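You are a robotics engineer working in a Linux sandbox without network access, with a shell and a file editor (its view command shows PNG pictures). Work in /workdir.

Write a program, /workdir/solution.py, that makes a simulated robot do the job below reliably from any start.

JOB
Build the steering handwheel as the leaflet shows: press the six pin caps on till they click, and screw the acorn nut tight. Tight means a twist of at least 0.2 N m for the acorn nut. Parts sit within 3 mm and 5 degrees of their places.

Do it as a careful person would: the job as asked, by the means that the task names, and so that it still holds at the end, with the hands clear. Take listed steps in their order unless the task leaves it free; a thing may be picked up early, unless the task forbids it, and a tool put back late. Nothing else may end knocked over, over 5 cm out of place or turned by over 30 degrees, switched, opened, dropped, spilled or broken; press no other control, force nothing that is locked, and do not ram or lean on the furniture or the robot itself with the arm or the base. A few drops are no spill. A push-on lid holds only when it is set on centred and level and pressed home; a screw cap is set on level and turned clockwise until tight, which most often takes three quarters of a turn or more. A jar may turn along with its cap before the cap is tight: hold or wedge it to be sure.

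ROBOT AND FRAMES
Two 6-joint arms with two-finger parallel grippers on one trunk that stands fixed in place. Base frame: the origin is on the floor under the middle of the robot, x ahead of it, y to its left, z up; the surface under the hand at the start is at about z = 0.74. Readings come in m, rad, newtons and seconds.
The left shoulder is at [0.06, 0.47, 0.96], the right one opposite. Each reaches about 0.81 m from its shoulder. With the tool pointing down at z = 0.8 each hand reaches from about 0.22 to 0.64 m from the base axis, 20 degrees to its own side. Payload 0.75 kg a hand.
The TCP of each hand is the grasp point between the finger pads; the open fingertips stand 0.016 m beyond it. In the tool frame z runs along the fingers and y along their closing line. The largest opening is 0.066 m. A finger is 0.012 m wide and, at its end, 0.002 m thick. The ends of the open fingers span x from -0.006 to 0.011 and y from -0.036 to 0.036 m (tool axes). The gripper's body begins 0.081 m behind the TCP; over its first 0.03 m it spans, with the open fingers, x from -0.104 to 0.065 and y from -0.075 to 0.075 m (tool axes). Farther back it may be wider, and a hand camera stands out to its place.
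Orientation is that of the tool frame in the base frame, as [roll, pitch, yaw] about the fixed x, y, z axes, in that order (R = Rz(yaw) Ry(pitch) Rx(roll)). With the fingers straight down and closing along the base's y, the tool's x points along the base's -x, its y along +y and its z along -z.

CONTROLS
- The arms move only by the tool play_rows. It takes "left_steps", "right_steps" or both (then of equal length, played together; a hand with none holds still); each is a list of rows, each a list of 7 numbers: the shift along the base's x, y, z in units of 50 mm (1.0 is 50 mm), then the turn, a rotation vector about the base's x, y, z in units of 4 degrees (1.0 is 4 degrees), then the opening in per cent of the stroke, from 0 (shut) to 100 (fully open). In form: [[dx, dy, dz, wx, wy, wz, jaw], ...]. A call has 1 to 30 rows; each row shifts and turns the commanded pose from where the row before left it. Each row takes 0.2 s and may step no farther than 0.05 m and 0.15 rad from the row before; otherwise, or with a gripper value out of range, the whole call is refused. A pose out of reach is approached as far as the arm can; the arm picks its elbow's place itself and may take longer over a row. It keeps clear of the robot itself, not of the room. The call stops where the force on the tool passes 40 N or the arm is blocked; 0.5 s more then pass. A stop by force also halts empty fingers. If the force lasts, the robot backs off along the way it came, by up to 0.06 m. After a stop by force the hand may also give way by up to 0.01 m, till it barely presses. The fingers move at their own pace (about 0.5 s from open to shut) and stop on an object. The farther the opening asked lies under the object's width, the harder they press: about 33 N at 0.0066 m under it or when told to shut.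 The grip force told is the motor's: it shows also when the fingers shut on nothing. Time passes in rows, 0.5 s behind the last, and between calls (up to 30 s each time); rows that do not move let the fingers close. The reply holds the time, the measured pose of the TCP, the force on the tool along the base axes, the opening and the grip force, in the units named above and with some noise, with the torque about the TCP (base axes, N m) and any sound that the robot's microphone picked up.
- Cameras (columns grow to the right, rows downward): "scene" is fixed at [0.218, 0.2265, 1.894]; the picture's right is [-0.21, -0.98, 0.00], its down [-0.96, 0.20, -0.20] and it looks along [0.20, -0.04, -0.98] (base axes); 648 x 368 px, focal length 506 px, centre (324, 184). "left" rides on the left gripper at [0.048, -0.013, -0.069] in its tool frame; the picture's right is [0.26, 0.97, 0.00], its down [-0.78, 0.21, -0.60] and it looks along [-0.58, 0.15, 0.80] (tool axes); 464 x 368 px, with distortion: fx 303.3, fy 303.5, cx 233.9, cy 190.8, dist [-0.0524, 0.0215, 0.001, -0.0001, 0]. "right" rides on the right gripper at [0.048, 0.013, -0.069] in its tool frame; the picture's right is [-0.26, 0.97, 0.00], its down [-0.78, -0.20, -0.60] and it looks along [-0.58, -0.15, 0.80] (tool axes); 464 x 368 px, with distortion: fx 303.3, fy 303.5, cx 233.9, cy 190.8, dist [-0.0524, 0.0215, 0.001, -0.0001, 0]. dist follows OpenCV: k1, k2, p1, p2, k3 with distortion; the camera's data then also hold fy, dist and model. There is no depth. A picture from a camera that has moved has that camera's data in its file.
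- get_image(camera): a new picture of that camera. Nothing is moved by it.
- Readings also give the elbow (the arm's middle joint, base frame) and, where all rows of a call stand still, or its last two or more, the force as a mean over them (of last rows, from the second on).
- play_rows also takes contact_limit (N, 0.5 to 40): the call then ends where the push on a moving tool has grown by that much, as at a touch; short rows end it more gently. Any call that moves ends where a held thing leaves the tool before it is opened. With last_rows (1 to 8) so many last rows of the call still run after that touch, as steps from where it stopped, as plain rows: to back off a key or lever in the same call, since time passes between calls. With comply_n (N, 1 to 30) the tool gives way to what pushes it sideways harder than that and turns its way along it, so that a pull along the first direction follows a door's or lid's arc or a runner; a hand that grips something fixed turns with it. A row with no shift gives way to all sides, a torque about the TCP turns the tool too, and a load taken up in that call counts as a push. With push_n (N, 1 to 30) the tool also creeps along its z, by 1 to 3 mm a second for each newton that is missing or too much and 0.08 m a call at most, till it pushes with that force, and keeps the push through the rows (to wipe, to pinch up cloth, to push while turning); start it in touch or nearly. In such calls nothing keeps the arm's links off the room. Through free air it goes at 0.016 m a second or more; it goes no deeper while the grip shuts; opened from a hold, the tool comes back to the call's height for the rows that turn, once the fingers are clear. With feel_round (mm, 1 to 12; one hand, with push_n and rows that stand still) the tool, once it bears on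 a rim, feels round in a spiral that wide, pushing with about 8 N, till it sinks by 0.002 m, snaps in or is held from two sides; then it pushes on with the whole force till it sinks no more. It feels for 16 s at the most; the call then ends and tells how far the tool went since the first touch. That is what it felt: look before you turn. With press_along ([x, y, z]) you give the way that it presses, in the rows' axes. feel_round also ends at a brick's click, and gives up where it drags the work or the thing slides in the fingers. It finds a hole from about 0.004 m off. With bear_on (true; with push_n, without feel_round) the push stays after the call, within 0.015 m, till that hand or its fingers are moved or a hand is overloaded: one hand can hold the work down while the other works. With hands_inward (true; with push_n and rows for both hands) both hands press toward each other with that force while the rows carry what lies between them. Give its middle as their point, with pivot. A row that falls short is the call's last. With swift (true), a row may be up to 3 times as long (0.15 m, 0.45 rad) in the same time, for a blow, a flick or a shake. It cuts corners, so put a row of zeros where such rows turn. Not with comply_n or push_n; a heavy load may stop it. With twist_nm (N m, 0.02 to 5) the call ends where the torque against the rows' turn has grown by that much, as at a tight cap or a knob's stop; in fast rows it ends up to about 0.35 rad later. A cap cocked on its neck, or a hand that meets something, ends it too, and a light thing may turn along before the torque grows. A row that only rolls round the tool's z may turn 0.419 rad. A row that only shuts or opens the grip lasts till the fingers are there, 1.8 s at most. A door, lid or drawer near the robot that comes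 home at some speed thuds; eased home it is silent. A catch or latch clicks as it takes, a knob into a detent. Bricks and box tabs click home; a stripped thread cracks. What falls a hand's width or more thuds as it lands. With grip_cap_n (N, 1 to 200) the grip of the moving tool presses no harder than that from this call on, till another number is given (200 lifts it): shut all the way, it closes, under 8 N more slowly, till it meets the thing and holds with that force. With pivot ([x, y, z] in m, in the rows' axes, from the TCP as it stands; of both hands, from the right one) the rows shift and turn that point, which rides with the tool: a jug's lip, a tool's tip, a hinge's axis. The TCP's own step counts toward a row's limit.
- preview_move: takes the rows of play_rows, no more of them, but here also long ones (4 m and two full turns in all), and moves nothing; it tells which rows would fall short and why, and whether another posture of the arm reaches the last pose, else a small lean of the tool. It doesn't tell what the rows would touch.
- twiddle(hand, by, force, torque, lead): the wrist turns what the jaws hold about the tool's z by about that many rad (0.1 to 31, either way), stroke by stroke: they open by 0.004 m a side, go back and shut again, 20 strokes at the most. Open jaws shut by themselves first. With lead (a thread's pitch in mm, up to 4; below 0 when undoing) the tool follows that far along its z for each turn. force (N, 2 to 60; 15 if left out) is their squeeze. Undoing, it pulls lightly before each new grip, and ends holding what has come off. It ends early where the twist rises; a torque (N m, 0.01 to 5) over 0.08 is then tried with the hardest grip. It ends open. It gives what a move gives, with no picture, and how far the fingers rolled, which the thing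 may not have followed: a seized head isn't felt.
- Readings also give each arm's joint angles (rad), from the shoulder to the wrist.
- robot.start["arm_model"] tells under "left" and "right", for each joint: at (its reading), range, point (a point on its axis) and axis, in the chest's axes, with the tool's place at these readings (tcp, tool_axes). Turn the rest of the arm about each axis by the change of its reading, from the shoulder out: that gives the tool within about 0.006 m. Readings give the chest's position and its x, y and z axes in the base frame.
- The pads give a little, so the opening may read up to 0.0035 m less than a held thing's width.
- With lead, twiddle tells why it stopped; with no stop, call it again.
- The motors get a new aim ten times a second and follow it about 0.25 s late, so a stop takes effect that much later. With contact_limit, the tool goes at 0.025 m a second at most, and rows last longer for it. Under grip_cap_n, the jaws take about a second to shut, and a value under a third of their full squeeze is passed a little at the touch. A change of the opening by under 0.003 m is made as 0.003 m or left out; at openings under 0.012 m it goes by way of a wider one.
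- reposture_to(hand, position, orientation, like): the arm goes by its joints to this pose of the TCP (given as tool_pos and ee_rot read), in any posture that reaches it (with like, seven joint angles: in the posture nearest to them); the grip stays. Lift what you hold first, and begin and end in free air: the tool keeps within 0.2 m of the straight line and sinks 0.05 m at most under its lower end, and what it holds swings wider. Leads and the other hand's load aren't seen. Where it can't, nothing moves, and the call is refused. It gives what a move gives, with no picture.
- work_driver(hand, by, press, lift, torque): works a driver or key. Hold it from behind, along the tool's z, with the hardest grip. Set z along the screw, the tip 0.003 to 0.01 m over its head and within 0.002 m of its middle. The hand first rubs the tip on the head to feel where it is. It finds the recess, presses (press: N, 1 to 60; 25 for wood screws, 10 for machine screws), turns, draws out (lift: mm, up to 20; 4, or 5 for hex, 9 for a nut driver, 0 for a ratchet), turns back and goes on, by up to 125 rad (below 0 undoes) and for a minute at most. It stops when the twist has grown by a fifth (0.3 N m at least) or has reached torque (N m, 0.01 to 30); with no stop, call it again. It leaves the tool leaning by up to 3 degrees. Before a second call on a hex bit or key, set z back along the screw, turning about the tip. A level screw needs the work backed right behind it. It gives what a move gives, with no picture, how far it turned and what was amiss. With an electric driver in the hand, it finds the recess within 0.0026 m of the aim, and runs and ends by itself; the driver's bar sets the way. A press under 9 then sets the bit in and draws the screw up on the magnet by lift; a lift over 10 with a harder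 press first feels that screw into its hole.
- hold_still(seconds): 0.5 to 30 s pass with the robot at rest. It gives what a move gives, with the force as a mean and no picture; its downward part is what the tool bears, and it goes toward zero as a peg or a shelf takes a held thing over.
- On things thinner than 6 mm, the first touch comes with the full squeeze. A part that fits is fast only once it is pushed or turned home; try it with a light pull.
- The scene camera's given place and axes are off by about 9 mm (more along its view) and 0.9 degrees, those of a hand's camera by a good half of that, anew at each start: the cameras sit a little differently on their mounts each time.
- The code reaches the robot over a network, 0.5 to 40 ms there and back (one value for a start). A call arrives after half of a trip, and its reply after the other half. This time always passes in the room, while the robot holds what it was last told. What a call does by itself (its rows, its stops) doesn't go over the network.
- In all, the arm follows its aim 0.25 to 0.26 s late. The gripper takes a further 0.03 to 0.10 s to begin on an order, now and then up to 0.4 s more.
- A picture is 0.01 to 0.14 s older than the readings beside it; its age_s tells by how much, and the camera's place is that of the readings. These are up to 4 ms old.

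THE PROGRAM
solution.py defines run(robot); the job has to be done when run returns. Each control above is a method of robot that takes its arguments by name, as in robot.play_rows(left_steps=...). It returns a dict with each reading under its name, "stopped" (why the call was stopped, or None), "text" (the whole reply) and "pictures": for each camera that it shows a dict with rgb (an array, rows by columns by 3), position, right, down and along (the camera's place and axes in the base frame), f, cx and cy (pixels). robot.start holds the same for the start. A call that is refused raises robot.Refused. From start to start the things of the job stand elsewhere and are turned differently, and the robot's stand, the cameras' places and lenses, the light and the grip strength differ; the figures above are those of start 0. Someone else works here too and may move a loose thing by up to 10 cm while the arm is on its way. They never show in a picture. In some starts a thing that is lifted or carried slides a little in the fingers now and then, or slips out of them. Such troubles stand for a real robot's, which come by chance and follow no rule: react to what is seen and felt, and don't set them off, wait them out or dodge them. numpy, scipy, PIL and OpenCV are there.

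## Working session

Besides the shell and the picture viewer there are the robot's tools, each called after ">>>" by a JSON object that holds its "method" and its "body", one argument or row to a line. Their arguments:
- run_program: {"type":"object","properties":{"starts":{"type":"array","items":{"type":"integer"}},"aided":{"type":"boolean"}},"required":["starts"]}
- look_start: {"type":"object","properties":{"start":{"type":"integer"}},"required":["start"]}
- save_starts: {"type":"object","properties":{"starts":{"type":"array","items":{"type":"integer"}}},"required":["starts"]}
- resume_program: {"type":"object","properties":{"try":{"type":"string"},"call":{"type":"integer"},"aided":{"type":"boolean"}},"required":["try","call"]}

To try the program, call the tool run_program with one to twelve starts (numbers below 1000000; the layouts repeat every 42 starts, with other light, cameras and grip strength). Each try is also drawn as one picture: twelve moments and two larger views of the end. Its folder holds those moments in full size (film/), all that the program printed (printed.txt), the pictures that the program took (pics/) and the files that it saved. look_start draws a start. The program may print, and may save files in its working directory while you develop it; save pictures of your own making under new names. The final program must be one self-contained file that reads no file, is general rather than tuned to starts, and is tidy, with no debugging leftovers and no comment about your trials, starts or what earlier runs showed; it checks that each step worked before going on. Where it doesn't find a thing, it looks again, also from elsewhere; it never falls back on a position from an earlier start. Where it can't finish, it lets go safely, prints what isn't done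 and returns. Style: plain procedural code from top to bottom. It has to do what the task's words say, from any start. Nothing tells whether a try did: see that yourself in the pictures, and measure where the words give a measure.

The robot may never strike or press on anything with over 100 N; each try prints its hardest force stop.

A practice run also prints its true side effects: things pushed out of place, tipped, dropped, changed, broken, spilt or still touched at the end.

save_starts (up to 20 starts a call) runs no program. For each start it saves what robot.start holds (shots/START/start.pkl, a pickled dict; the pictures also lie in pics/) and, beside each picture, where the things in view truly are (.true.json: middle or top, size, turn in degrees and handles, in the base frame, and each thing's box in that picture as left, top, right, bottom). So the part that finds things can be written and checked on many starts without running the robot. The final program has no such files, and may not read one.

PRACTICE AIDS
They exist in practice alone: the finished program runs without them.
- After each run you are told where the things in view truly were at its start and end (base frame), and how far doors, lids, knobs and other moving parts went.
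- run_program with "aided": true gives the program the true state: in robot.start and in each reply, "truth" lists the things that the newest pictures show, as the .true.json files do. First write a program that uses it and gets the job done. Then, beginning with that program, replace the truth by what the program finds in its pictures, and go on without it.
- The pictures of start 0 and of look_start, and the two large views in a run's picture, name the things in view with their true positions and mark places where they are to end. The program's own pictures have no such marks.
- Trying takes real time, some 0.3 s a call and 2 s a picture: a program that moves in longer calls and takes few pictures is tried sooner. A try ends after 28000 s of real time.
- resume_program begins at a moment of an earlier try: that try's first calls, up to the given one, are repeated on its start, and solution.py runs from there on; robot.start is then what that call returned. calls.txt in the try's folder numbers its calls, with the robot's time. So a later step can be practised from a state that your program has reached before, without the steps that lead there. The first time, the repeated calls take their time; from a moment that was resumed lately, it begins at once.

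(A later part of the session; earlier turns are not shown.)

```bash
cd /workdir; cat dev/src/75_wheel.py dev/src/80_fitting.py dev/src/90_run.py
```

```text
# ---------------------------------------------------------------- making room and turning the wheel

HANDLES = PIN_CIRCLE + SPOKE_END
# The span of distances from a shoulder in which the hand works upright.
CLOSE, HANDY = 0.19, 0.555
SPOTS = grid((0.2, -0.85), (0.75, 0.85), 0.01)
# How much trouble it is to find a part another spot, and the gap that it needs round it.
BULK = {"spoke": 0.25, "plate": 0.15, "nut": 0.06, "cap": 0.06, "ring": 0.0}
ELBOW_ROOM = {"spoke": 0.012, "plate": 0.008, "nut": 0.016, "cap": 0.016}


def discs_of(things):
    return np.vstack([np.zeros((0, 3))] + [footprint(thing) for thing in things])


def fitters(job, kind):
    """The hands that may fit a kind of part."""
    return HANDS if kind == "cap" else (job["ring hand"],) if kind == "ring" else (job["main hand"],)


def fitting_reach(job, kind, points):
    return np.min([distance_from(job, hand, points) for hand in fitters(job, kind)], axis=0)


def choose_stations(job):
    """Picks two spots where the wheel can turn: one beside the spokes, and one for when they are gone.

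    At the second, one hand reaches the hub and the other the rim.
    """
    job["main hand"] = nearer_hand(job, discs_of(loose(job, "spoke")).mean(0))
    job["ring hand"] = nearer_hand(job, job["rest"][0])
    x, y = np.moveaxis(SPOTS, -1, 0)
    main, second = (distance_from(job, hand, SPOTS) for hand in (job["main hand"], other(job["main hand"])))
    behind = np.sqrt(np.maximum((HANDLES + 0.012) ** 2 - (ACROSS - y[0, :, None]) ** 2, 0))
    last = np.where(behind > 0, job["back"] - behind, np.inf).min(1)
    faults = np.maximum([max(0.35, job["edges"][0] + 0.1) - x, x - last, main - 0.65,
                         np.abs(y - job["frame"]["pose"][1, 3]) - 0.22,
                         HANDLES + 0.02 - distance_to(job["rest"], SPOTS)], 0).sum(0)
    blockers = sum(BULK[thing["kind"]] * (distance_to(footprint(thing), SPOTS) < HANDLES + 0.016)
                   for thing in loose(job))
    early = 100 * faults + 2 * main + 10 * np.maximum(main - 0.62, 0) + blockers
    late = 100 * (faults + np.maximum(main - HANDY + 0.015, 0)) + 2 * main + 10 * np.maximum(second - 0.62, 0)
    job["stations"] = [SPOTS[np.unravel_index(cost.argmin(), cost.shape)] for cost in (early, late)]


def wheel_room(job, count=1):
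    """Discs over all that the wheel sweeps on its way to so many of its stations, and turning there."""
    stations = job["stations"][:count]
    radius = HANDLES if len(wheel_parts(job)) > 1 else RIM_OUT
    way = np.c_[np.linspace(job["frame"]["pose"][:2, 3], stations[0], 5), np.full(5, radius)]
    return np.vstack([way, np.c_[np.linspace(stations[0], stations[-1], 3), np.full(3, HANDLES)]]) + [0, 0, 0.016]


def blocking(job, thing):
    return thing["kind"] != "ring" and (thing["perched"] or apart(wheel_room(job), footprint(thing)) < 0)


def remote(job, thing):
    """Whether a part is too near or too far for the hands that may fit it.

    A far one can wait while another of its kind is handy, unless the finished wheel would bar the reach for it.
    """
    kind = thing["kind"]
    own, *twins = (fitting_reach(job, kind, twin["pose"][:3, 3]) for twin in [thing] + loose(job, kind))
    return kind != "ring" and (min(twins) > HANDY + 0.01 or own < CLOSE or (kind == "cap" and own > 0.67))


def free_spots(job, hand, thing):
    """Costed poses for a part that are out of the wheel's way and handy, or else nearer the hand that fits it."""
    kind, (near, right, left), (x, y) = thing["kind"], job["edges"], np.moveaxis(SPOTS, -1, 0)
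    brink = np.min([x - near, y - right, left - y], axis=0)
    margin = np.minimum(brink, np.interp(y, ACROSS, job["back"]) - 0.01 - x)
    taken = np.vstack([discs_of(without(everything(job), thing)), job["rest"]])
    maps = np.float32(np.dstack([np.minimum(margin + 0.006, distance_to(taken, SPOTS))]
                                + [distance_to(wheel_room(job, count), SPOTS) for count in (1, 2)]))
    reach, own = fitting_reach(job, kind, SPOTS), distance_from(job, hand, SPOTS)
    present_reach = fitting_reach(job, kind, thing["pose"][:3, 3])
    relay = (reach < present_reach - 0.04) & (present_reach > HANDY)
    moved, goals = np.linalg.norm(SPOTS - thing["pose"][:2, 3], axis=2), []
    for yaw in np.arange(0, 360, 30) * DEG + (0 if kind == "spoke" else yaw_of(thing["pose"])):
        gaps = [sample(maps, (SPOTS + disc[:2] - SPOTS[0, 0])[..., ::-1] / 0.01) - disc[2]
                for disc in footprint({**thing, "pose": level(yaw=yaw)})]
        clear, aside, later = np.min(gaps, axis=0).transpose(2, 0, 1)
        final = (aside > 0.007) & (reach < HANDY - 0.005) & (reach > CLOSE + 0.02)
        cost = (1.5 * ~final + 0.5 * (later < 0.007) * (kind != "spoke") + 4 * np.maximum(reach - 0.5, 0) + 0.3 * moved
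                + 15 * np.maximum(ELBOW_ROOM[kind] + 0.012 - clear, 0) + 3 * np.maximum(own - 0.53, 0)
                + 3 * np.maximum(0.22 - own, 0) + 4 * np.maximum(0.1 - brink, 0) * (kind in SMALL))
        if thing["fallen"]:
            cost += 20 * np.maximum(0.08 - clear, 0) + 5 * np.abs(own - 0.4)
        usable = (clear > ELBOW_ROOM[kind]) & (own < 0.7) & (final | relay | bool(thing["fallen"]))
        goals += [{"cost": cost[cell], "pose": level(*SPOTS[cell], TABLE, yaw)}
                  for cell in peaks(np.where(usable, 10 - cost, 0), SPOTS, 0, 0.035)]
    return goals


def relocate(job, thing):
    """Moves a part to a better spot. Returns False if there is no way to try it."""
    way = min((best_transfer(job, hand, thing, free_spots(job, hand, thing)) for hand in HANDS),
              key=lambda way: way["cost"])
    if way["cost"] < np.inf and pick(job, way):
        put_down(job, way["hand"], way["pose"])
    return way["cost"] < np.inf


def best_stroke(job, change):
    """The hand and grip on the rim that get the wheel farthest toward a change of pose, and how far."""
    start, best = job["frame"]["pose"], (-np.inf, None, None, 0)
    for hand, (cost, _, grip) in itertools.product(HANDS, grips("frame")):
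        share, roll = 0.0, None
        for further in np.linspace(0, 1, 13):
            tool = displaced(start, further * change) @ grip
            if stretch(job[hand], tool) > HANDY + 0.012 or not allowed(job, hand, tool):
                break
            before, roll = roll, joint_angles(job[hand], tool)[5]
            if before is not None and abs(roll - before) > 2:
                break
            share = further
        if share > 0 and 1.5 * share - cost > best[0]:
            score = 1.5 * share - cost - awkwardness(job, hand, start @ grip, GRIP_WIDTH["frame"] + PLAY, loose(job))
            best = max(best, (score, hand, grip, share), key=lambda stroke: stroke[0])
    return best[1:]


def drag_wheel(job, hand, change):
    """Slides and turns the wheel by its rim. The hand leads by as much as the arm and the grip give way."""
    arm, start = job[hand], job["frame"]["pose"]
    grip, length = inverse(start) @ tool_pose(arm), np.linalg.norm(change * [1, 1, 0, 0, 0, PIN_CIRCLE])
    count, goals = int(length / 0.01) + 2, []
    for number in range(1, count + 1):
        wheel = displaced(start, change * number / count)
        inward = wheel[:2, 3] - (wheel @ grip)[:2, 3]
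        turn = PIN_CIRCLE * change[5] + (inward[0] * change[1] - inward[1] * change[0]) / PIN_CIRCLE
        lead = np.r_[0.01 * change[:2], 0, 0, 0, 8 * DEG * turn] / length * min(1, number / 2)
        goals.append(displaced(wheel @ grip, lead))
    move(job, hand, *goals, free=False)
    move(job, hand, tool_pose(arm), free=False)
    job["frame"]["pose"] = displaced(start, change)


def shift_wheel(job, yaw, leeway):
    """Slides the wheel to its station and turns it to a yaw, stroke by stroke. Returns whether it got there."""
    frame = job["frame"]
    for ease in np.linspace(1, 3, 8):
        change = gap(level(*job["stations"][0], 0, yaw), frame["pose"]) * [1, 1, 0, 0, 0, 1]
        if np.hypot(*change[:2]) < ease * leeway and abs(change[5]) < ease * 8 * DEG:
            return True
        hand, grip, share = best_stroke(job, change)
        if not hand:
            return False
        if close_on(job, hand, frame, grip):
            drag_wheel(job, hand, share * change)
        let_go(job, hand)
        set_jaw(job, hand, STROKE)
        if not track_wheel(job, look(job, hand), 0.008, 4 * DEG):
            find_wheel(job)
            if any(blocking(job, thing) for thing in loose(job)):
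                return False
    return False


def make_room(job):
    """Finds missing parts, and moves those that are fallen, far off or in the way. Returns whether all is clear."""
    for _ in range(30):
        if missing(job) and not search(job, job["last seen"]):
            job["setbacks"] += 3
            return False
        strays = [thing for thing in loose(job) if thing["fallen"] or blocking(job, thing) or remote(job, thing)]
        strays.sort(key=lambda thing: (not thing["perched"], not blocking(job, thing), thing["kind"] in SMALL))
        if not any(relocate(job, thing) for thing in strays):
            phantoms = [thing for thing in strays if blocking(job, thing) and not confirm(job, thing)]
            if not phantoms:
                break
            job["things"], job["last seen"] = without(job["things"], *phantoms), phantoms[0]["pose"][:2, 3]
    return not any(blocking(job, thing) for thing in loose(job))


# ---------------------------------------------------------------- fitting the parts

# For each kind: the radius and height of its seat, the height at which it meets its pin, the
# height over the seat down to which the fingers take it, and by how much they may fall short of that.
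SEATS = {"spoke": (PIN_CIRCLE, SLOT_FLOOR, PIN_TOP, 0.0105, 0.004),
         "ring": (0.0, RIM_TOP, PIN_TOP, 0.002, 0.005),
         "cap": (PIN_CIRCLE, RIM_TOP + RING_HEIGHT, PIN_TOP, 0.003, 0.0034),
         "plate": (0.0, RIM_TOP, STUD_TOP, 0.001, 0.005),
         "nut": (0.0, RIM_TOP + PLATE_HEIGHT, STUD_TOP, 0.007, 0.0034)}
# The nut's pitch and way down the stud, and the torque for it: twice what counts as tight.
PITCH, THREAD, TIGHT = 0.0015, 0.0092, 0.4
# A held cap shines, and so seems this much nearer the camera's side of the hand than it is.
GLARE = 0.0009


def seat_of(kind, slot):
    return level(yaw=slot * SIXTH) @ level(SEATS[kind][0], 0, SEATS[kind][1])


def open_slots(job, kind, slots):
    taken = [thing["slot"] for thing in wheel_parts(job)[1:] if thing["kind"] == kind]
    return [slot for slot in slots if slot not in taken]


def present(job, hand, kind, slots):
    """Brings the wheel to its station, turned so that a hand reaches some of these seats upright."""
    frame, angles = job["frame"]["pose"], (np.arange(6) + 0.5 if kind == "ring" else np.array(slots)) * SIXTH
    radius, turns = PIN_CIRCLE if kind == "ring" else SEATS[kind][0], np.arange(-175, 176, 5) * DEG

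    def reach(middle, turn):
        ways = heading(yaw_of(frame) + angles[:, None] + turn).T
        cramped = (kind == "spoke") & (middle[0] + HANDLES * ways[..., 0] < DECK_FRONT + 0.03)
        return distance_from(job, hand, middle + radius * ways) + cramped

    reached = reach(job["stations"][0], turns)
    enough = max(HANDY, reached.min() + 0.012)
    if reach(frame[:2, 3], 0.0).min() < enough and job["setbacks"] % 3 < 2:
        return shift_wheel(job, yaw_of(frame), 0.03)
    score = np.clip((enough - reached) / 0.012, 0, 1).sum(1) - 2 * reached.min(1) - 0.15 * np.abs(turns)
    return shift_wheel(job, yaw_of(frame) + turns[np.argmax(score + 0.1 * whim(job, len(turns)))], 0.012)


def plan_fitting(job, hand, thing, slots):
    kind = thing["kind"]
    turns = [0] if kind == "spoke" else range(0, 360, 60 if kind == "ring" else 30)
    seats = [(slot, seat_of(kind, slot) @ level(yaw=turn * DEG)) for slot in slots for turn in turns]
    goals = [{"slot": slot, "seat": seat, "pose": raised(job["frame"]["pose"] @ seat, SEATS[kind][3])}
             for slot, seat in seats]
    for goal in goals:
        goal["cost"] = 0.5 * distance_from(job, hand, goal["pose"][:3, 3])
    return best_transfer(job, hand, thing, goals, {"ring": 30, "nut": 0}.get(kind, 10))


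def thread_on(job, hand, seat):
    """Lowers the held part onto its pin, and a little aside where it catches. Returns whether it is on."""
    arm, kind = job[hand], job[hand]["held"]["kind"]
    _, floor, top, lowest, leeway = SEATS[kind]
    entry = top - floor

    def over(height):
        return raised(job["frame"]["pose"] @ seat, height) @ inverse(arm["hold"]) @ aside

    if not carry(job, hand, raised(job["frame"]["pose"] @ seat, entry + 0.028)):
        return False
    for nudge in (0, 0, 1, -1, 2, -2):
        aside = level(yaw=0.6 * DEG * nudge) if kind == "spoke" else level(0.0007 * nudge + GLARE * (kind == "cap"))
        for shift, clearance in ((0.003, 0.012), (0.001, 0.002)):
            view = look(job, hand)
            if not (track_held(job, view, hand, shift / 2, 8 * shift) and track_wheel(job, view, shift, 8 * shift)):
                return False
            if clearance > 0.005:
                move(job, hand, over(entry + 0.02), step=0.005)
            descend(job, hand, over(entry + clearance))
        if descend(job, hand, over(entry - 0.004), 0.002, 4.0) < 0.0022:
            descend(job, hand, over(lowest), 0.003, 5.0 if kind in SMALL else 12.0)
        if gap(tool_pose(arm), over(lowest))[2] < leeway:
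            return True
        move(job, hand, raised(tool_pose(arm), gap(over(entry + 0.028), tool_pose(arm))[2]), step=0.01)
    return False


def clicked(job):
    """Whether a cap was heard to snap on, and not to pop off again."""
    return job["heard"].rfind("snap") > job["heard"].rfind("pop")


def press_home(job, cap):
    """Presses on a cap with the fingertips, harder and harder. Returns whether it clicked."""
    def touching(yaw):
        return pointing(placed(cap["pose"], np.array([0, 0, CAP_HEIGHT])), yaw)

    ways = [(hand, turn, facing(tool_pose(job[hand])) + turn) for hand in HANDS for turn in np.arange(-4, 4) * 45 * DEG]
    cost, hand, yaw = min((awkwardness(job, hand, touching(yaw), 0.005, loose(job)) + 0.05 * abs(turn) + 0.3 * whim(job)
                           + np.linalg.norm(gap(touching(yaw), tool_pose(job[hand]))[:3]), hand, yaw)
                          for hand, turn, yaw in ways)
    if cost == np.inf:
        return False
    arm = job[hand]
    park(job, other(hand))
    arm["jaw"] = STROKE
    travel(job, hand, raised(touching(yaw), 0.04))
    if not on_seat(job, hand, cap):
        return False
    arm["jaw"] = 0.005
    travel(job, hand, raised(touching(yaw), 0.02))
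    descend(job, hand, raised(touching(yaw), 0.001), 0.003, 3.0)
    touch = tool_pose(arm)
    for force in range(12, 49, 6):
        if clicked(job) or job["reply"][hand + "_ft_force"][2] > 32 or push(job, hand, touch, force - 3, force):
            break
    move(job, hand, raised(touch, 0.008), step=0.003, free=False)
    move(job, hand, raised(touch, 0.05))
    return clicked(job) and on_seat(job, hand, cap)


def tighten(job, hand):
    """Turns the held nut on in small steps, pressing so that the wheel stays put. Returns whether it is tight."""
    arm, tool, torque = job[hand], tool_pose(job[hand]), 0.0
    for turn in range(0, 25, 2):
        if torque < TIGHT:
            push(job, hand, tool @ level(yaw=turn * DEG), *((14,) if turn else (5, 10, 14)))
            torque = -np.dot(job["reply"][hand + "_torque"], forward(arm, arm["angles"])[0][:3, 2])
    push(job, hand, tool_pose(arm), 7, 0)
    return torque >= TIGHT


def screw_down(job, nut):
    """Screws the nut down on its stud, with a fresh grip now and then. Returns whether it is tight."""
    hand, grip, floor = job["main hand"], pointing([0, 0, 0.003], np.pi / 6), SEATS["nut"][1]
    arm, down, tight = job[hand], False, False
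    for _ in range(12):
        height = nut["seat"][2, 3] - floor
        if arm["width"] > GRIP_WIDTH["nut"] + 0.005 and not close_on(job, hand, nut, grip):
            let_go(job, hand)
            find_wheel(job)
            break
        if down:
            down, tight = False, tighten(job, hand)
        else:
            reply = job["robot"].twiddle(hand=hand, by=3 * np.pi, force=20, torque=0.06, lead=1000 * PITCH)
            take_readings(job, reply)
            forget_command(arm)
            height = max(0.0, height - PITCH * reply["fingers rolled"] / (2 * np.pi))
            down = "twist" in (reply["stopped"] or "") or height == 0
        yaw = yaw_of(inverse(job["frame"]["pose"]) @ tool_pose(arm) @ inverse(grip))
        nut["seat"] = min((level(z=floor + height * (not tight), yaw=yaw + k * SIXTH) for k in range(6)),
                          key=lambda seat: awkwardness(job, hand, job["frame"]["pose"] @ seat @ grip, STROKE, []))
        let_go(job, hand)
        wheel_parts(job)
        if tight:
            break
    return on_seat(job, hand, nut) and tight


def seat_error(job, view, thing):
    """How far a part is seen to lie off its seat, in the seat's axes; None if it is not seen there."""
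    if not view or not track_wheel(job, view, 0.002, 1 * DEG):
        return None
    seat = thing["pose"]
    spin = {"spoke": 1, "ring": 0.3, "nut": 20}.get(thing["kind"], 0)
    spread = (0.001, 0.001, 0.004, 1.5 * DEG, 1.5 * DEG, spin * DEG)
    found = fit(view, [thing], spread, neighbours(job, [thing]))
    return untwist(inverse(seat) @ found["pose"]) if merit_of(found) > 0.6 else None


def on_seat(job, hand, thing):
    """Whether a part is seen on its seat, from where the hand is or from other sides. If not, it is off the list."""
    if job[hand]["jaw"] < STROKE:
        set_jaw(job, hand, STROKE)
    for side in (None, 0, 90, -90):
        view = look(job, hand) if side is None else look_at(job, hand, thing["pose"][:3, 3], 0.2, side)
        error = seat_error(job, view, thing)
        if error is not None and (np.abs(error[:5]) < (0.002, 0.002, 0.004, 3 * DEG, 3 * DEG)).all():
            return True
        if side == 0:
            find_wheel(job)
    job["things"], job["last seen"] = without(job["things"], thing), thing["pose"][:2, 3]
    return False


def fasten(job, thing):
    """Presses a cap home or screws the nut tight. Returns whether it is fast."""
    if thing["kind"] == "nut":
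        thing["fast"] = screw_down(job, thing)
    else:
        if job["setbacks"] > 1:
            present(job, job["main hand"], "cap", [thing["slot"]])
        thing["fast"] = press_home(job, thing)
    return thing["fast"]


def fit_part(job, kind, slots):
    """Tries to set a part on one of these seats. Returns whether it did."""
    if not make_room(job):
        return False
    pairs = [(distance_from(job, hand, thing["pose"][:3, 3]), hand, thing)
             for hand in fitters(job, kind) for thing in loose(job, kind) if not thing["fallen"]]
    if not pairs:
        return False
    _, hand, thing = min(pairs, key=lambda pair: pair[0] + 0.04 * whim(job) + (not CLOSE < pair[0] < HANDY + 0.01))
    if not present(job, hand, kind, slots):
        return False
    way = plan_fitting(job, hand, thing, slots)
    if way["cost"] == np.inf and kind != "ring" and job["setbacks"] % 3 == 1:
        relocate(job, thing)
    if way["cost"] == np.inf or not pick(job, way):
        return False
    job["heard"] = ""
    if not thread_on(job, hand, way["seat"]):
        if holding(job, hand):
            put_down(job, hand, thing["origin"])
        else:
            let_go(job, hand)
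        find_wheel(job)
        return False
    thing.update(seat=raised(way["seat"], THREAD * (kind == "nut")), slot=way["slot"], fast=kind not in SMALL)
    job["things"].append(thing)
    if kind == "nut":
        job[hand]["held"] = None
        return True
    let_go(job, hand, 0.01)
    if kind == "cap" and not clicked(job):
        return True
    thing["fast"] = True
    return on_seat(job, hand, thing)


# ---------------------------------------------------------------- the job

STEPS = (("spoke", (0, 2, 4)), ("spoke", (1, 3, 5)), ("ring", (0,)), ("cap", range(6)), ("plate", (0,)), ("nut", (0,)))


def new_job(robot):
    job = {"robot": robot, "frame": {"kind": "frame"}, "things": [], "last seen": None, "heard": "",
           "setbacks": 0, "misses": 0, "chance": np.random.default_rng(0),
           "sightings": [], "places": [], "back": np.full(len(ACROSS), BACK),
           **{hand: new_arm(robot.start, hand) for hand in HANDS}}
    take_readings(job, robot.start)
    return job


def prepare(job):
    """Finds everything and sets the frame where it can be worked on. Returns what went wrong, or None."""
    if not calibrate_arms(job, 5):
        return "the wheel frame was not found"
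    if not survey(job):
        return "not found: " + ", ".join(missing(job))
    choose_stations(job)
    for _ in range(4):
        if make_room(job) and shift_wheel(job, yaw_of(job["frame"]["pose"]), 0.012) and calibrate_arms(job, 3):
            return None
        job["setbacks"] += 1
        find_wheel(job)
    return "the frame could not be set in a free place"


def build(job):
    """Takes the leaflet's steps in their order. Returns what went wrong, or None."""
    job["setbacks"] = 0
    for kind, slots in STEPS:
        if kind != "spoke":
            del job["stations"][:-1]
        for tries in itertools.count():
            slack, wanted = [thing for thing in wheel_parts(job)[1:] if not thing["fast"]], open_slots(job, kind, slots)
            if not slack and not wanted:
                break
            if job["setbacks"] > 8 or tries > 30:
                return f"a {kind} could not be {'made fast' if slack else 'fitted'}, and the later steps are not done"
            done = fasten(job, slack[0]) if slack else fit_part(job, kind, wanted)
            job["setbacks"], job["misses"] = (0, 0) if done else (job["setbacks"] + 1, job["misses"])
    return None


def run(robot):
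    job = new_job(robot)
    try:
        trouble = prepare(job) or build(job)
    except robot.Refused as refusal:
        trouble = f"the robot refused a move ({refusal})"
    for hand in HANDS:
        forget_command(job[hand])
        if job[hand]["held"]:
            put_down(job, hand, job[hand]["held"]["origin"])
        elif job[hand]["jaw"] == 0:
            let_go(job, hand)
        park(job, hand)
    print("The handwheel is built." if trouble is None else "The handwheel is not finished: " + trouble)
```

```bash
cd /workdir; cat dev/src/00_head.py dev/src/20_arm.py dev/src/70_handling.py
```

```text
"""Builds the steering handwheel: spokes, face ring, pin caps, hub plate and acorn nut.

The hand cameras find the parts by fitting their outlines. Views of the wheel frame also
calibrate the arms, whose readings are off by some degrees. Poses are 4 x 4 matrices,
lengths are in metres, and the state of the work is kept in the dict `job`.
"""
import itertools

import cv2
import numpy as np
from scipy.spatial.transform import Rotation

HANDS = ("left", "right")
TABLE = 0.74
DEG = np.pi / 180
SIXTH = np.pi / 3

# The parts. Heights count from a part's underside.
RIM_IN, RIM_OUT, RIM_TOP = 0.0923, 0.125, 0.0256
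SLOT_HALF, SLOT_FLOOR = 0.0096, 0.008
PIN_CIRCLE, PIN_RADIUS, PIN_TOP = 0.1088, 0.003, 0.0432
HUB_RADIUS, BOSS_RADIUS, STUD_RADIUS, STUD_TOP = 0.04, 0.016, 0.005, 0.0535
RIB_HALF, RIB_TOP = 0.0046, 0.0064
SPOKE_SIDE, HOLE_RADIUS = 0.0177, 0.0036
SPOKE_FOOT, SPOKE_BLOCK, SPOKE_END = (-0.091, -0.0668), (-0.0195, 0.0195), 0.076
RING_HEIGHT, STRIPES = 0.008, ((0.0952, 0.0978), (0.1197, 0.1224))
REST_HEIGHT, REST_RADIUS = 0.014, 0.128
PLATE_FLANGE, PLATE_HEIGHT, PLATE_HOLE = 0.004, 0.016, 0.0057
CAP_RADIUS, CAP_WALL, CAP_DOME, CAP_HEIGHT = 0.008, 0.0088, 0.0078, 0.0165
NUT_FLAT, NUT_WALL, NUT_DOME, NUT_HEIGHT = 0.013, 0.0142, 0.01235, 0.0265

# The robot.
JOINTS = [0, 1, 3, 4, 5, 6]
STROKE = 0.066
TIP = np.array([0.0036, 0.0, 0.015])
TOOL_LENGTH, WRIST_REACH, FULL_REACH = 0.2, 0.595, 0.604
JOINT_MARGIN = np.array([4, 1.2, 4, 4, 4, 6])[:, None] * DEG * [1, -1]
SLACK = np.array([0.1, 0.8, 0.1, 0.12, 0.1, 0.15]) * DEG
STIFFNESS = np.array([43.0, 265.0, 227.0, 10.0, 37.0, 10.0])

# The room. The tool swings round only between NEAR and FAR: on one side is the robot's own
# deck, and on the other the leaflets' stands may begin at BACK and rise with STAND_SLOPE.
DECK_FRONT, DECK_TOP, NEAR, FAR = 0.193, 0.835, 0.31, 0.45
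BACK, STAND_SLOPE, STAND_HEIGHT = 0.565, 0.22, 0.29


# ---------------------------------------------------------------- arms

def new_arm(start, hand):
    """The model and state of an arm. Its true joint angles are its readings plus "bias"."""
    model, chest = start["arm_model"][hand], np.array(start["chest position"])
    axes = np.array(model["axis"])[JOINTS]
    points = np.array(model["point"])[JOINTS] + chest
    home = pose(nearest_rotation(model["tool_axes"]), np.array(model["tcp"]) + chest)
    angles = np.array(model["at"])[JOINTS]
    given = inverse(home) @ camera_pose(start["pictures"][hand])
    # The wrist is kept bent, away from where it would flip over.
    limits = np.array(model["range"])[JOINTS]
    limits[3], limits[4, 0] = (-75 * DEG, 75 * DEG), 8 * DEG
    return {"axes": axes / np.linalg.norm(axes, axis=1)[:, None], "points": points,
            "home": home, "home_angles": angles, "limits": limits,
            "shoulder": points[1], "angles": angles, "bias": np.zeros(6),
            "given_mount": given, "mount": given, "pictures": 1,
            "command": home, "droop": np.zeros(6), "slack": np.zeros(6), "unloaded": np.inf,
            "jaw": STROKE, "width": STROKE, "held": None}


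def forward(arm, angles):
    """The tool's pose at these joint angles, and its Jacobian."""
    chain, axes, points = np.eye(4), [], []
    for axis, point, turn in zip(arm["axes"], arm["points"], angles - arm["home_angles"]):
        axes.append(chain[:3, :3] @ axis)
        points.append(placed(chain, point))
        swing = rotation(axis * turn)
        chain = chain @ pose(swing, point - swing @ point)
    tool = chain @ arm["home"]
    return tool, np.vstack([np.cross(axes, tool[:3, 3] - np.array(points)).T, np.array(axes).T])


def joint_angles(arm, goal, seed=None):
    """The joint angles, elbow up, that bring the tool to a pose, drawn back if it is too far."""
    excess = max(0.0, 1 - FULL_REACH / stretch(arm, goal))
    goal = level(*excess * (arm["shoulder"] - wrist_of(goal))) @ goal
    if seed is None:
        out = bearing(wrist_of(goal) - arm["shoulder"])
        side = np.sign(arm["axes"][0, 2])
        seed = np.array([side * out, 0.4, 1.2, 0.0, 1.4, side * wrapped(out - bearing(-goal[:2, 0]))])
    angles, weights = seed.copy(), np.array([1, 1, 1, 0.2, 0.2, 0.2])
    for _ in range(30):
        tool, jacobian = forward(arm, angles)
        error, jacobian = gap(goal, tool) * weights, jacobian * weights[:, None]
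        if np.linalg.norm(error) < 1e-5:
            break
        step = np.linalg.solve(jacobian.T @ jacobian + 1e-6 * np.eye(6), jacobian.T @ error)
        angles += step * min(1, 0.4 / np.abs(step).max())
        angles[2] = max(angles[2], 0.22)
    return angles


def wrist_of(tool):
    return tool[:3, 3] - TOOL_LENGTH * tool[:3, 2]


def stretch(arm, tool):
    return np.linalg.norm(wrist_of(tool) - arm["shoulder"])


def reaches(arm, tool):
    if not 0.16 < stretch(arm, tool) < WRIST_REACH:
        return False
    angles = joint_angles(arm, tool)
    in_range = np.clip(angles - arm["bias"], *(arm["limits"] + JOINT_MARGIN).T) + arm["bias"]
    return np.linalg.norm(gap(tool, forward(arm, in_range)[0])) < 1e-3


def tool_pose(arm):
    """Where the tool truly is."""
    return forward(arm, arm["angles"] + arm["bias"])[0]


def take_readings(job, reply):
    job["reply"] = reply
    job["heard"] += reply.get("heard") or ""
    for hand in HANDS:
        arm = job[hand]
        roll, pitch, yaw = reply[hand + "_ee_rot"]
        axes = rotation([0, 0, yaw]) @ rotation([0, pitch, 0]) @ rotation([roll, 0, 0])
        seed = np.array(reply[hand + "_joint angles"])[JOINTS]
        arm["angles"] = joint_angles(arm, pose(axes, reply[hand + "_tool_pos"]), seed)
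        arm["width"] = reply[hand + "_width"]


def note_droop(arm):
    """Notes how far the command lies from where the tool has come to rest in free air."""
    arm["droop"] = gap(arm["command"], forward(arm, arm["angles"] + SLACK * arm["slack"])[0])


def forget_command(arm):
    """After a stop, or a move of the robot's own, the command is taken to be where the tool is."""
    arm["command"], arm["droop"], arm["slack"] = forward(arm, arm["angles"])[0], np.zeros(6), np.zeros(6)


def play(job, hand, commands, pause=0, **options):
    """Sends commanded poses as rows, then still rows. Returns why it stopped, or None."""
    arm, steps = job[hand], []
    for command in commands:
        step = gap(command, arm["command"])
        count = int(max(np.linalg.norm(step[:3]) / 0.049, np.linalg.norm(step[3:]) / 0.147)) + 1
        steps += [step / count] * count
        arm["command"] = command
    steps += [np.zeros(6)] * pause
    jaw = float(np.clip(100 * arm["jaw"] / STROKE, 0, 100))
    rows = [np.r_[step[:3] / 0.05, step[3:] / (4 * DEG), jaw].tolist() for step in steps]
    for first in range(0, len(rows), 30):
        reply = job["robot"].play_rows(**{hand + "_steps": rows[first:first + 30]}, **options)
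        take_readings(job, reply)
        if reply["stopped"] or "out of reach" in reply["text"]:
            forget_command(arm)
            return reply["stopped"] or "out of reach"
    return None


def move(job, hand, *goals, step=0.03, free=True, lifted=None):
    """Moves the tool straight to each true pose in turn, taking up the slack of the joints.

    A move that may touch something is not free. The function lifted sets the height on the way.
    """
    arm = job[hand]
    angles, commands, arm["unloaded"] = arm["angles"], [], np.inf
    limits = (arm["limits"] + JOINT_MARGIN / 2).T
    for goal in goals:
        first, last = angles, np.clip(joint_angles(arm, goal) - arm["bias"], *limits)
        start, end = (forward(arm, read + arm["bias"])[0][:3, 3] for read in (first, last))
        count = int(max(np.linalg.norm(end - start) / step, np.abs(last - first).max() / 0.12)) + 1
        for share in np.arange(1, count + 1) / count:
            between = first + share * (last - first) + arm["bias"]
            target = pose(forward(arm, between)[0][:3, :3], start + share * (end - start))
            target = lifted(target) if lifted else target
            following = np.clip(joint_angles(arm, target, between) - arm["bias"], *limits)
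            arm["slack"] = np.clip(arm["slack"] + (following - angles) / (0.04 * DEG), -1, 1)
            angles = following
            commands.append(displaced(forward(arm, angles + SLACK * arm["slack"])[0], arm["droop"]))
    stopped = play(job, hand, commands)
    if free and not stopped:
        note_droop(arm)
    return stopped


def push(job, hand, goal, *forces):
    """Commands the soft joints as far beyond a pose as they need to push down there with each force in turn."""
    arm = job[hand]
    angles = joint_angles(arm, goal, arm["angles"] + arm["bias"]) - arm["bias"]
    bend = -forward(arm, angles)[1][2] / STIFFNESS
    commands = [forward(arm, angles + SLACK * arm["slack"] + force * bend)[0] for force in forces]
    return play(job, hand, [displaced(command, arm["droop"]) for command in commands], pause=2)


def descend(job, hand, goal, stride=0.003, force=5.0):
    """Comes down to a pose step by step till it is there or meets a force. Returns how far short it stays.

    The joints' friction lets small errors be taken out only on the way. Steps that turn the tool
    are less exact, so only a marked error of its yaw is corrected.
    """
    arm = job[hand]
    for _ in range(16):
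        error = gap(goal, tool_pose(arm))
        if error[2] > -0.001:
            break
        drop, turn = min(-error[2], max(stride, -error[2] / 2)), error[5] * (abs(error[5]) > 0.3 * DEG)
        stopped = play(job, hand, [displaced(arm["command"], np.r_[0.7 * error[:2], -drop, 0, 0, turn])])
        load = job["reply"][hand + "_ft_force"][2]
        arm["unloaded"] = min(arm["unloaded"], load)
        if stopped or load > arm["unloaded"] + force:
            break
        if load < arm["unloaded"] + 3:
            note_droop(arm)
    return gap(tool_pose(arm), goal)[2]


def set_jaw(job, hand, opening, **options):
    job[hand]["jaw"] = opening
    play(job, hand, [], pause=3, **options)
    return job[hand]["width"]


def tip_of(tool):
    return placed(tool, TIP)


def lean_of(tool):
    return np.arccos(np.clip(-tool[2, 2], -1, 1))


def facing(tool):
    return bearing(-tool[:2, 0])


def drawn_in(tool):
    """The nearest pose in which the tool has room to swing round."""
    upright = pointing(tip_of(tool), facing(tool))
    tool = displaced(upright, gap(tool, upright) * min(1.0, 20 * DEG / (lean_of(tool) + 1e-9)))
    return level(x=np.clip(tool[0, 3], NEAR, FAR) - tool[0, 3]) @ tool


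def passing_height(job, hand, tool):
    """The fingertips' height at which a held part passes closely over whatever lies near it."""
    thing = {**job[hand]["held"], "pose": tool @ job[hand]["hold"]}
    tops = [below["pose"][2, 3] + BOUNDS[below["kind"]][2]
            - 0.6 * max(0.0, apart(footprint(below), footprint(thing)) - 0.035) for below in everything(job)]
    floor = TABLE + REST_HEIGHT * (apart(job["rest"], footprint(thing)) < 0.035)
    underside = placed(thing["pose"], PLANS[thing["kind"]][0] * [1, 1, 0])[:, 2].min()
    return max(tops + [floor]) + 0.025 + max(0.0, tip_of(tool)[2] - underside)


def travel(job, hand, goal, height=0.075):
    """Goes to a pose clear of the things on the table, the deck and the stands. Returns whether it got there."""
    arm = job[hand]

    def lifted(tool):
        if arm["held"] and lean_of(tool) < 12 * DEG:
            return raised(tool, passing_height(job, hand, tool) + extra - tip_of(tool)[2])
        return raised(tool, max(0.0, TABLE + height + extra - tip_of(tool)[2]))

    for extra in (0.0, 0.04, 0.08):
        start = tool_pose(arm)
        way = np.linalg.norm(gap(goal, start) * [1, 1, 0, 0.1, 0.1, 0.1])
        corners = [drawn_in(tool) for tool in (start, goal) if way > 0.08 and not NEAR < tool[0, 3] < FAR]
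        route = [lifted(tool) for tool in [start] + corners + [goal]]
        stopped = way > 0.02 and (route[0][2, 3] > start[2, 3] + 0.004 and move(job, hand, route[0], step=0.035)
                                  or move(job, hand, *route[1:], step=0.035, lifted=lifted))
        if not stopped and (way <= 0.02 or abs(route[-1][2, 3] - goal[2, 3]) > 0.001):
            stopped = move(job, hand, goal)
        if arm["held"] and not holding(job, hand):
            return False
        if not stopped and np.linalg.norm(gap(goal, tool_pose(arm)) * [1, 1, 1, 0.1, 0.1, 0.1]) < 0.03:
            return True
    return False


def park(job, hand):
    """Takes a hand out of the other's way."""
    tip = job[hand]["shoulder"] * [1, 0.9, 0] + [0.24, 0, TABLE + 0.24]
    if np.linalg.norm(tip_of(tool_pose(job[hand])) - tip) > 0.04:
        travel(job, hand, pointing(tip, 0.0), 0.1)


def other(hand):
    return HANDS[1 - HANDS.index(hand)]


# ---------------------------------------------------------------- picking and placing

# A part's width across the fingers, and the fingertips' height over its underside.
GRIP_WIDTH = {"spoke": SPOKE_SIDE, "cap": 2 * CAP_RADIUS, "nut": 2 * NUT_FLAT, "plate": 2 * BOSS_RADIUS,
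              "ring": RIM_OUT - RIM_IN, "frame": RIM_OUT - RIM_IN}
GRIP_HEIGHT = {"spoke": 0.0085, "cap": 0.0015, "nut": 0.004, "plate": 0.007, "ring": -0.001, "frame": 0.012}
PLAY = 0.014


def grips(kind, steepest=48):
    """The ways to take a part: a cost, and the tool's pose in the part's frame before and after it shuts."""
    leans, rolls = (0, 10, 20, 30, 38, 44, 48), (0,)
    if kind in ("frame", "ring"):
        spots = [(PIN_CIRCLE * heading(angle), angle + side * np.pi / 2)
                 for angle in (np.arange(6) + 0.5) * SIXTH for side in (-1, 1)]
        leans = (0, 15, -15, 30, -30)
    elif kind == "spoke":
        spots = [(0.009 * heading(yaw), yaw) for yaw in (0, np.pi)]
        leans, rolls = (0, 10, -10, 20, -20, 30), (0, 10, -10, 20, -20)
    else:
        spots = [(np.zeros(2), yaw * DEG) for yaw in (range(30, 360, 60) if kind == "nut" else range(0, 360, 15))]
    ways = []
    for (spot, yaw), lean, roll in itertools.product(spots, leans, rolls):
        if abs(lean) <= steepest:
            slant = 0.004 * np.sin(lean * DEG)
            grip = pointing(np.r_[spot + slant * heading(yaw), GRIP_HEIGHT[kind] + abs(slant)], yaw, lean * DEG)
            approach = grip @ PADS @ twist([0, 0, 0, roll * DEG, 0, 0]) @ inverse(PADS)
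            ways.append((0.012 * abs(lean) + 0.03 * abs(roll), approach, grip))
    return ways


def righting_grips(kind):
    """The ways to take a fallen part: a cost, the tool's pose there, and its pose when the part is set down.

    The best ways tip the part toward upright; the others only take it to where there is room for that.
    """
    if kind == "spoke":
        def rolled(yaw, roll):
            return twist([-0.033, 0, SPOKE_SIDE / 2, roll * DEG, 0, 0]) @ pointing([0, 0, -0.0035], yaw)
        return [(0.5, rolled(yaw, -20 * side), raised(rolled(yaw, 38 * side), 0.003))
                for yaw in (0, np.pi) for side in (-1, 1)]

    def leaning(point, yaw, lean):
        tool = pointing(np.zeros(3), yaw, lean * DEG)
        return level(*point - (tool @ PADS)[:3, 3]) @ tool
    middle = np.array([0, 0, BOUNDS[kind][2] / 2])
    tipping = [(0.5, leaning(middle, yaw, first), leaning(middle + [0, 0, 0.001], yaw, second))
               for yaw, first, second in ((np.pi, 40, -28), (np.pi, 45, -18), (0, -30, 38), (0, -20, 44))]
    return tipping + [(2.0 + abs(np.sin(2 * yaw)) / 2 + 0.01 * lean, *[leaning(middle, yaw, lean)] * 2)
                      for yaw in np.arange(12) * 30 * DEG for lean in (0, 15, 30, 42)]


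def best_transfer(job, hand, thing, goals, steepest=48):
    """The least awkward way for a hand to take a part and bring it to one of these costed poses."""
    kind = thing["kind"]
    others, opening = without(everything(job), thing), GRIP_WIDTH[kind] + PLAY
    if kind in ROUND and not thing["fallen"]:
        outward = bearing(thing["pose"][:3, 3] - job[hand]["shoulder"])
        thing["pose"] = thing["pose"] @ level(yaw=outward - yaw_of(thing["pose"]) + whim(job))
    goals = [goal for goal in goals if footprint({**thing, "pose": goal["pose"]})[:, 0].min() > DECK_FRONT + 0.025]
    best, goals = {"cost": np.inf}, sorted(goals, key=lambda goal: goal["cost"])
    ways = [(cost + awkwardness(job, hand, thing["pose"] @ approach, opening, others), approach, grip)
            for cost, approach, grip in (righting_grips(kind) if thing["fallen"] else grips(kind, steepest))]
    for cost, approach, grip in sorted(ways, key=lambda way: way[0]):
        for goal in goals:
            if cost + goal["cost"] > best["cost"] - 0.08 or cost == np.inf:
                break
            total = cost + goal["cost"] + 0.05 * abs(gap(goal["pose"], thing["pose"])[5])
            if total < best["cost"] - 0.08:
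                total += awkwardness(job, hand, goal["pose"] @ grip, opening - 0.004, others)
            if total < best["cost"] - 0.08:
                best = {**goal, "cost": total, "hand": hand, "thing": thing, "from": thing["pose"],
                        "approach": approach, "grip": grip}
    return best


def close_on(job, hand, thing, approach):
    """Comes down on a thing, following it with the camera, and shuts the fingers. Returns whether they hold it."""
    arm, width = job[hand], GRIP_WIDTH[thing["kind"]]
    lies = any(thing is part for part in loose(job))
    cramped = lies and awkwardness(job, hand, thing["pose"] @ approach, width + PLAY, neighbours(job, [thing])) > 3
    park(job, other(hand))
    arm["jaw"] = STROKE
    if not travel(job, hand, thing["pose"] @ approach @ level(z=-0.065)):
        return False
    for shift, turn, height in ((0.006, 8 * DEG, 0.046 if cramped else 0.028), (0.0015, 1.5 * DEG, None)):
        view = look(job, hand)
        if not (track(job, view, thing, shift, turn) if lies else track_wheel(job, view, shift, turn / 2)):
            return False
        arm["jaw"] = width + (0.01 if cramped else PLAY)
        if height and move(job, hand, raised(thing["pose"] @ approach, height)):
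            return False
    if not cramped:
        move(job, hand, raised(thing["pose"] @ approach, 0.018), step=0.01)
    if any(descend(job, hand, raised(thing["pose"] @ approach, height)) > 0.003
           for height in (np.linspace(0.04, 0, 6) if cramped else [0])):
        return False
    return abs(set_jaw(job, hand, 0) - width) < 0.005


def let_go(job, hand, wider=PLAY):
    """Opens the fingers a little and lifts them clear."""
    arm = job[hand]
    set_jaw(job, hand, min(arm["width"] + wider, STROKE))
    arm["held"] = None
    tool = tool_pose(arm)
    move(job, hand, tool @ level(z=-0.02), raised(tool, 0.035) @ level(z=-0.03), step=0.015)


def pick(job, way):
    """Picks a part up. If that fails, the part is off the list and has to be looked for again."""
    hand, thing, arm = way["hand"], way["thing"], job[way["hand"]]
    on_rest = level(*job["rest"][0, :2], TABLE + REST_HEIGHT, yaw_of(way["from"]))
    thing["pose"], thing["origin"] = way["from"], on_rest if thing["kind"] == "ring" else way["from"]
    gripped = close_on(job, hand, thing, way["approach"])
    job["things"], job["last seen"] = without(job["things"], thing), thing["pose"][:2, 3]
    if gripped:
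        tool = tool_pose(arm)
        slip = untwist(inverse(tool @ PADS) @ thing["pose"] @ way["approach"] @ PADS) * [1, 0, 1, 0, 1, 0]
        arm["held"], arm["hold"] = thing, PADS @ twist(slip) @ inverse(way["grip"] @ PADS)
        move(job, hand, raised(tool, 0.025), step=0.01)
    if gripped and holding(job, hand):
        return True
    job["misses"] += 1
    let_go(job, hand)
    return False


def holding(job, hand):
    return job[hand]["width"] > GRIP_WIDTH[job[hand]["held"]["kind"]] - 0.005


def carry(job, hand, goal):
    """Brings the held part to a pose in free air. Returns whether it is there and still in the hand."""
    there = travel(job, hand, goal @ inverse(job[hand]["hold"]), 0.08)
    job["last seen"] = held_pose(job[hand])[:2, 3]
    return there


def put_down(job, hand, goal):
    """Sets the held part down on the table or its rest, and takes it into the list if it is seen there."""
    arm, thing = job[hand], job[hand]["held"]
    if not carry(job, hand, raised(goal, 0.025)):
        goal = flattened(held_pose(arm), goal[2, 3])
    if holding(job, hand):
        descend(job, hand, goal @ inverse(arm["hold"]), 0.004, 4.0)
    thing.update(pose=flattened(held_pose(arm), goal[2, 3]), seat=None, perched=False)
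    let_go(job, hand)
    set_jaw(job, hand, STROKE)
    sure = not thing["fallen"] and not job["setbacks"] and track(job, look(job, hand), thing, 0.003, 3 * DEG)
    if sure or confirm(job, thing):
        job["things"].append(thing)
```

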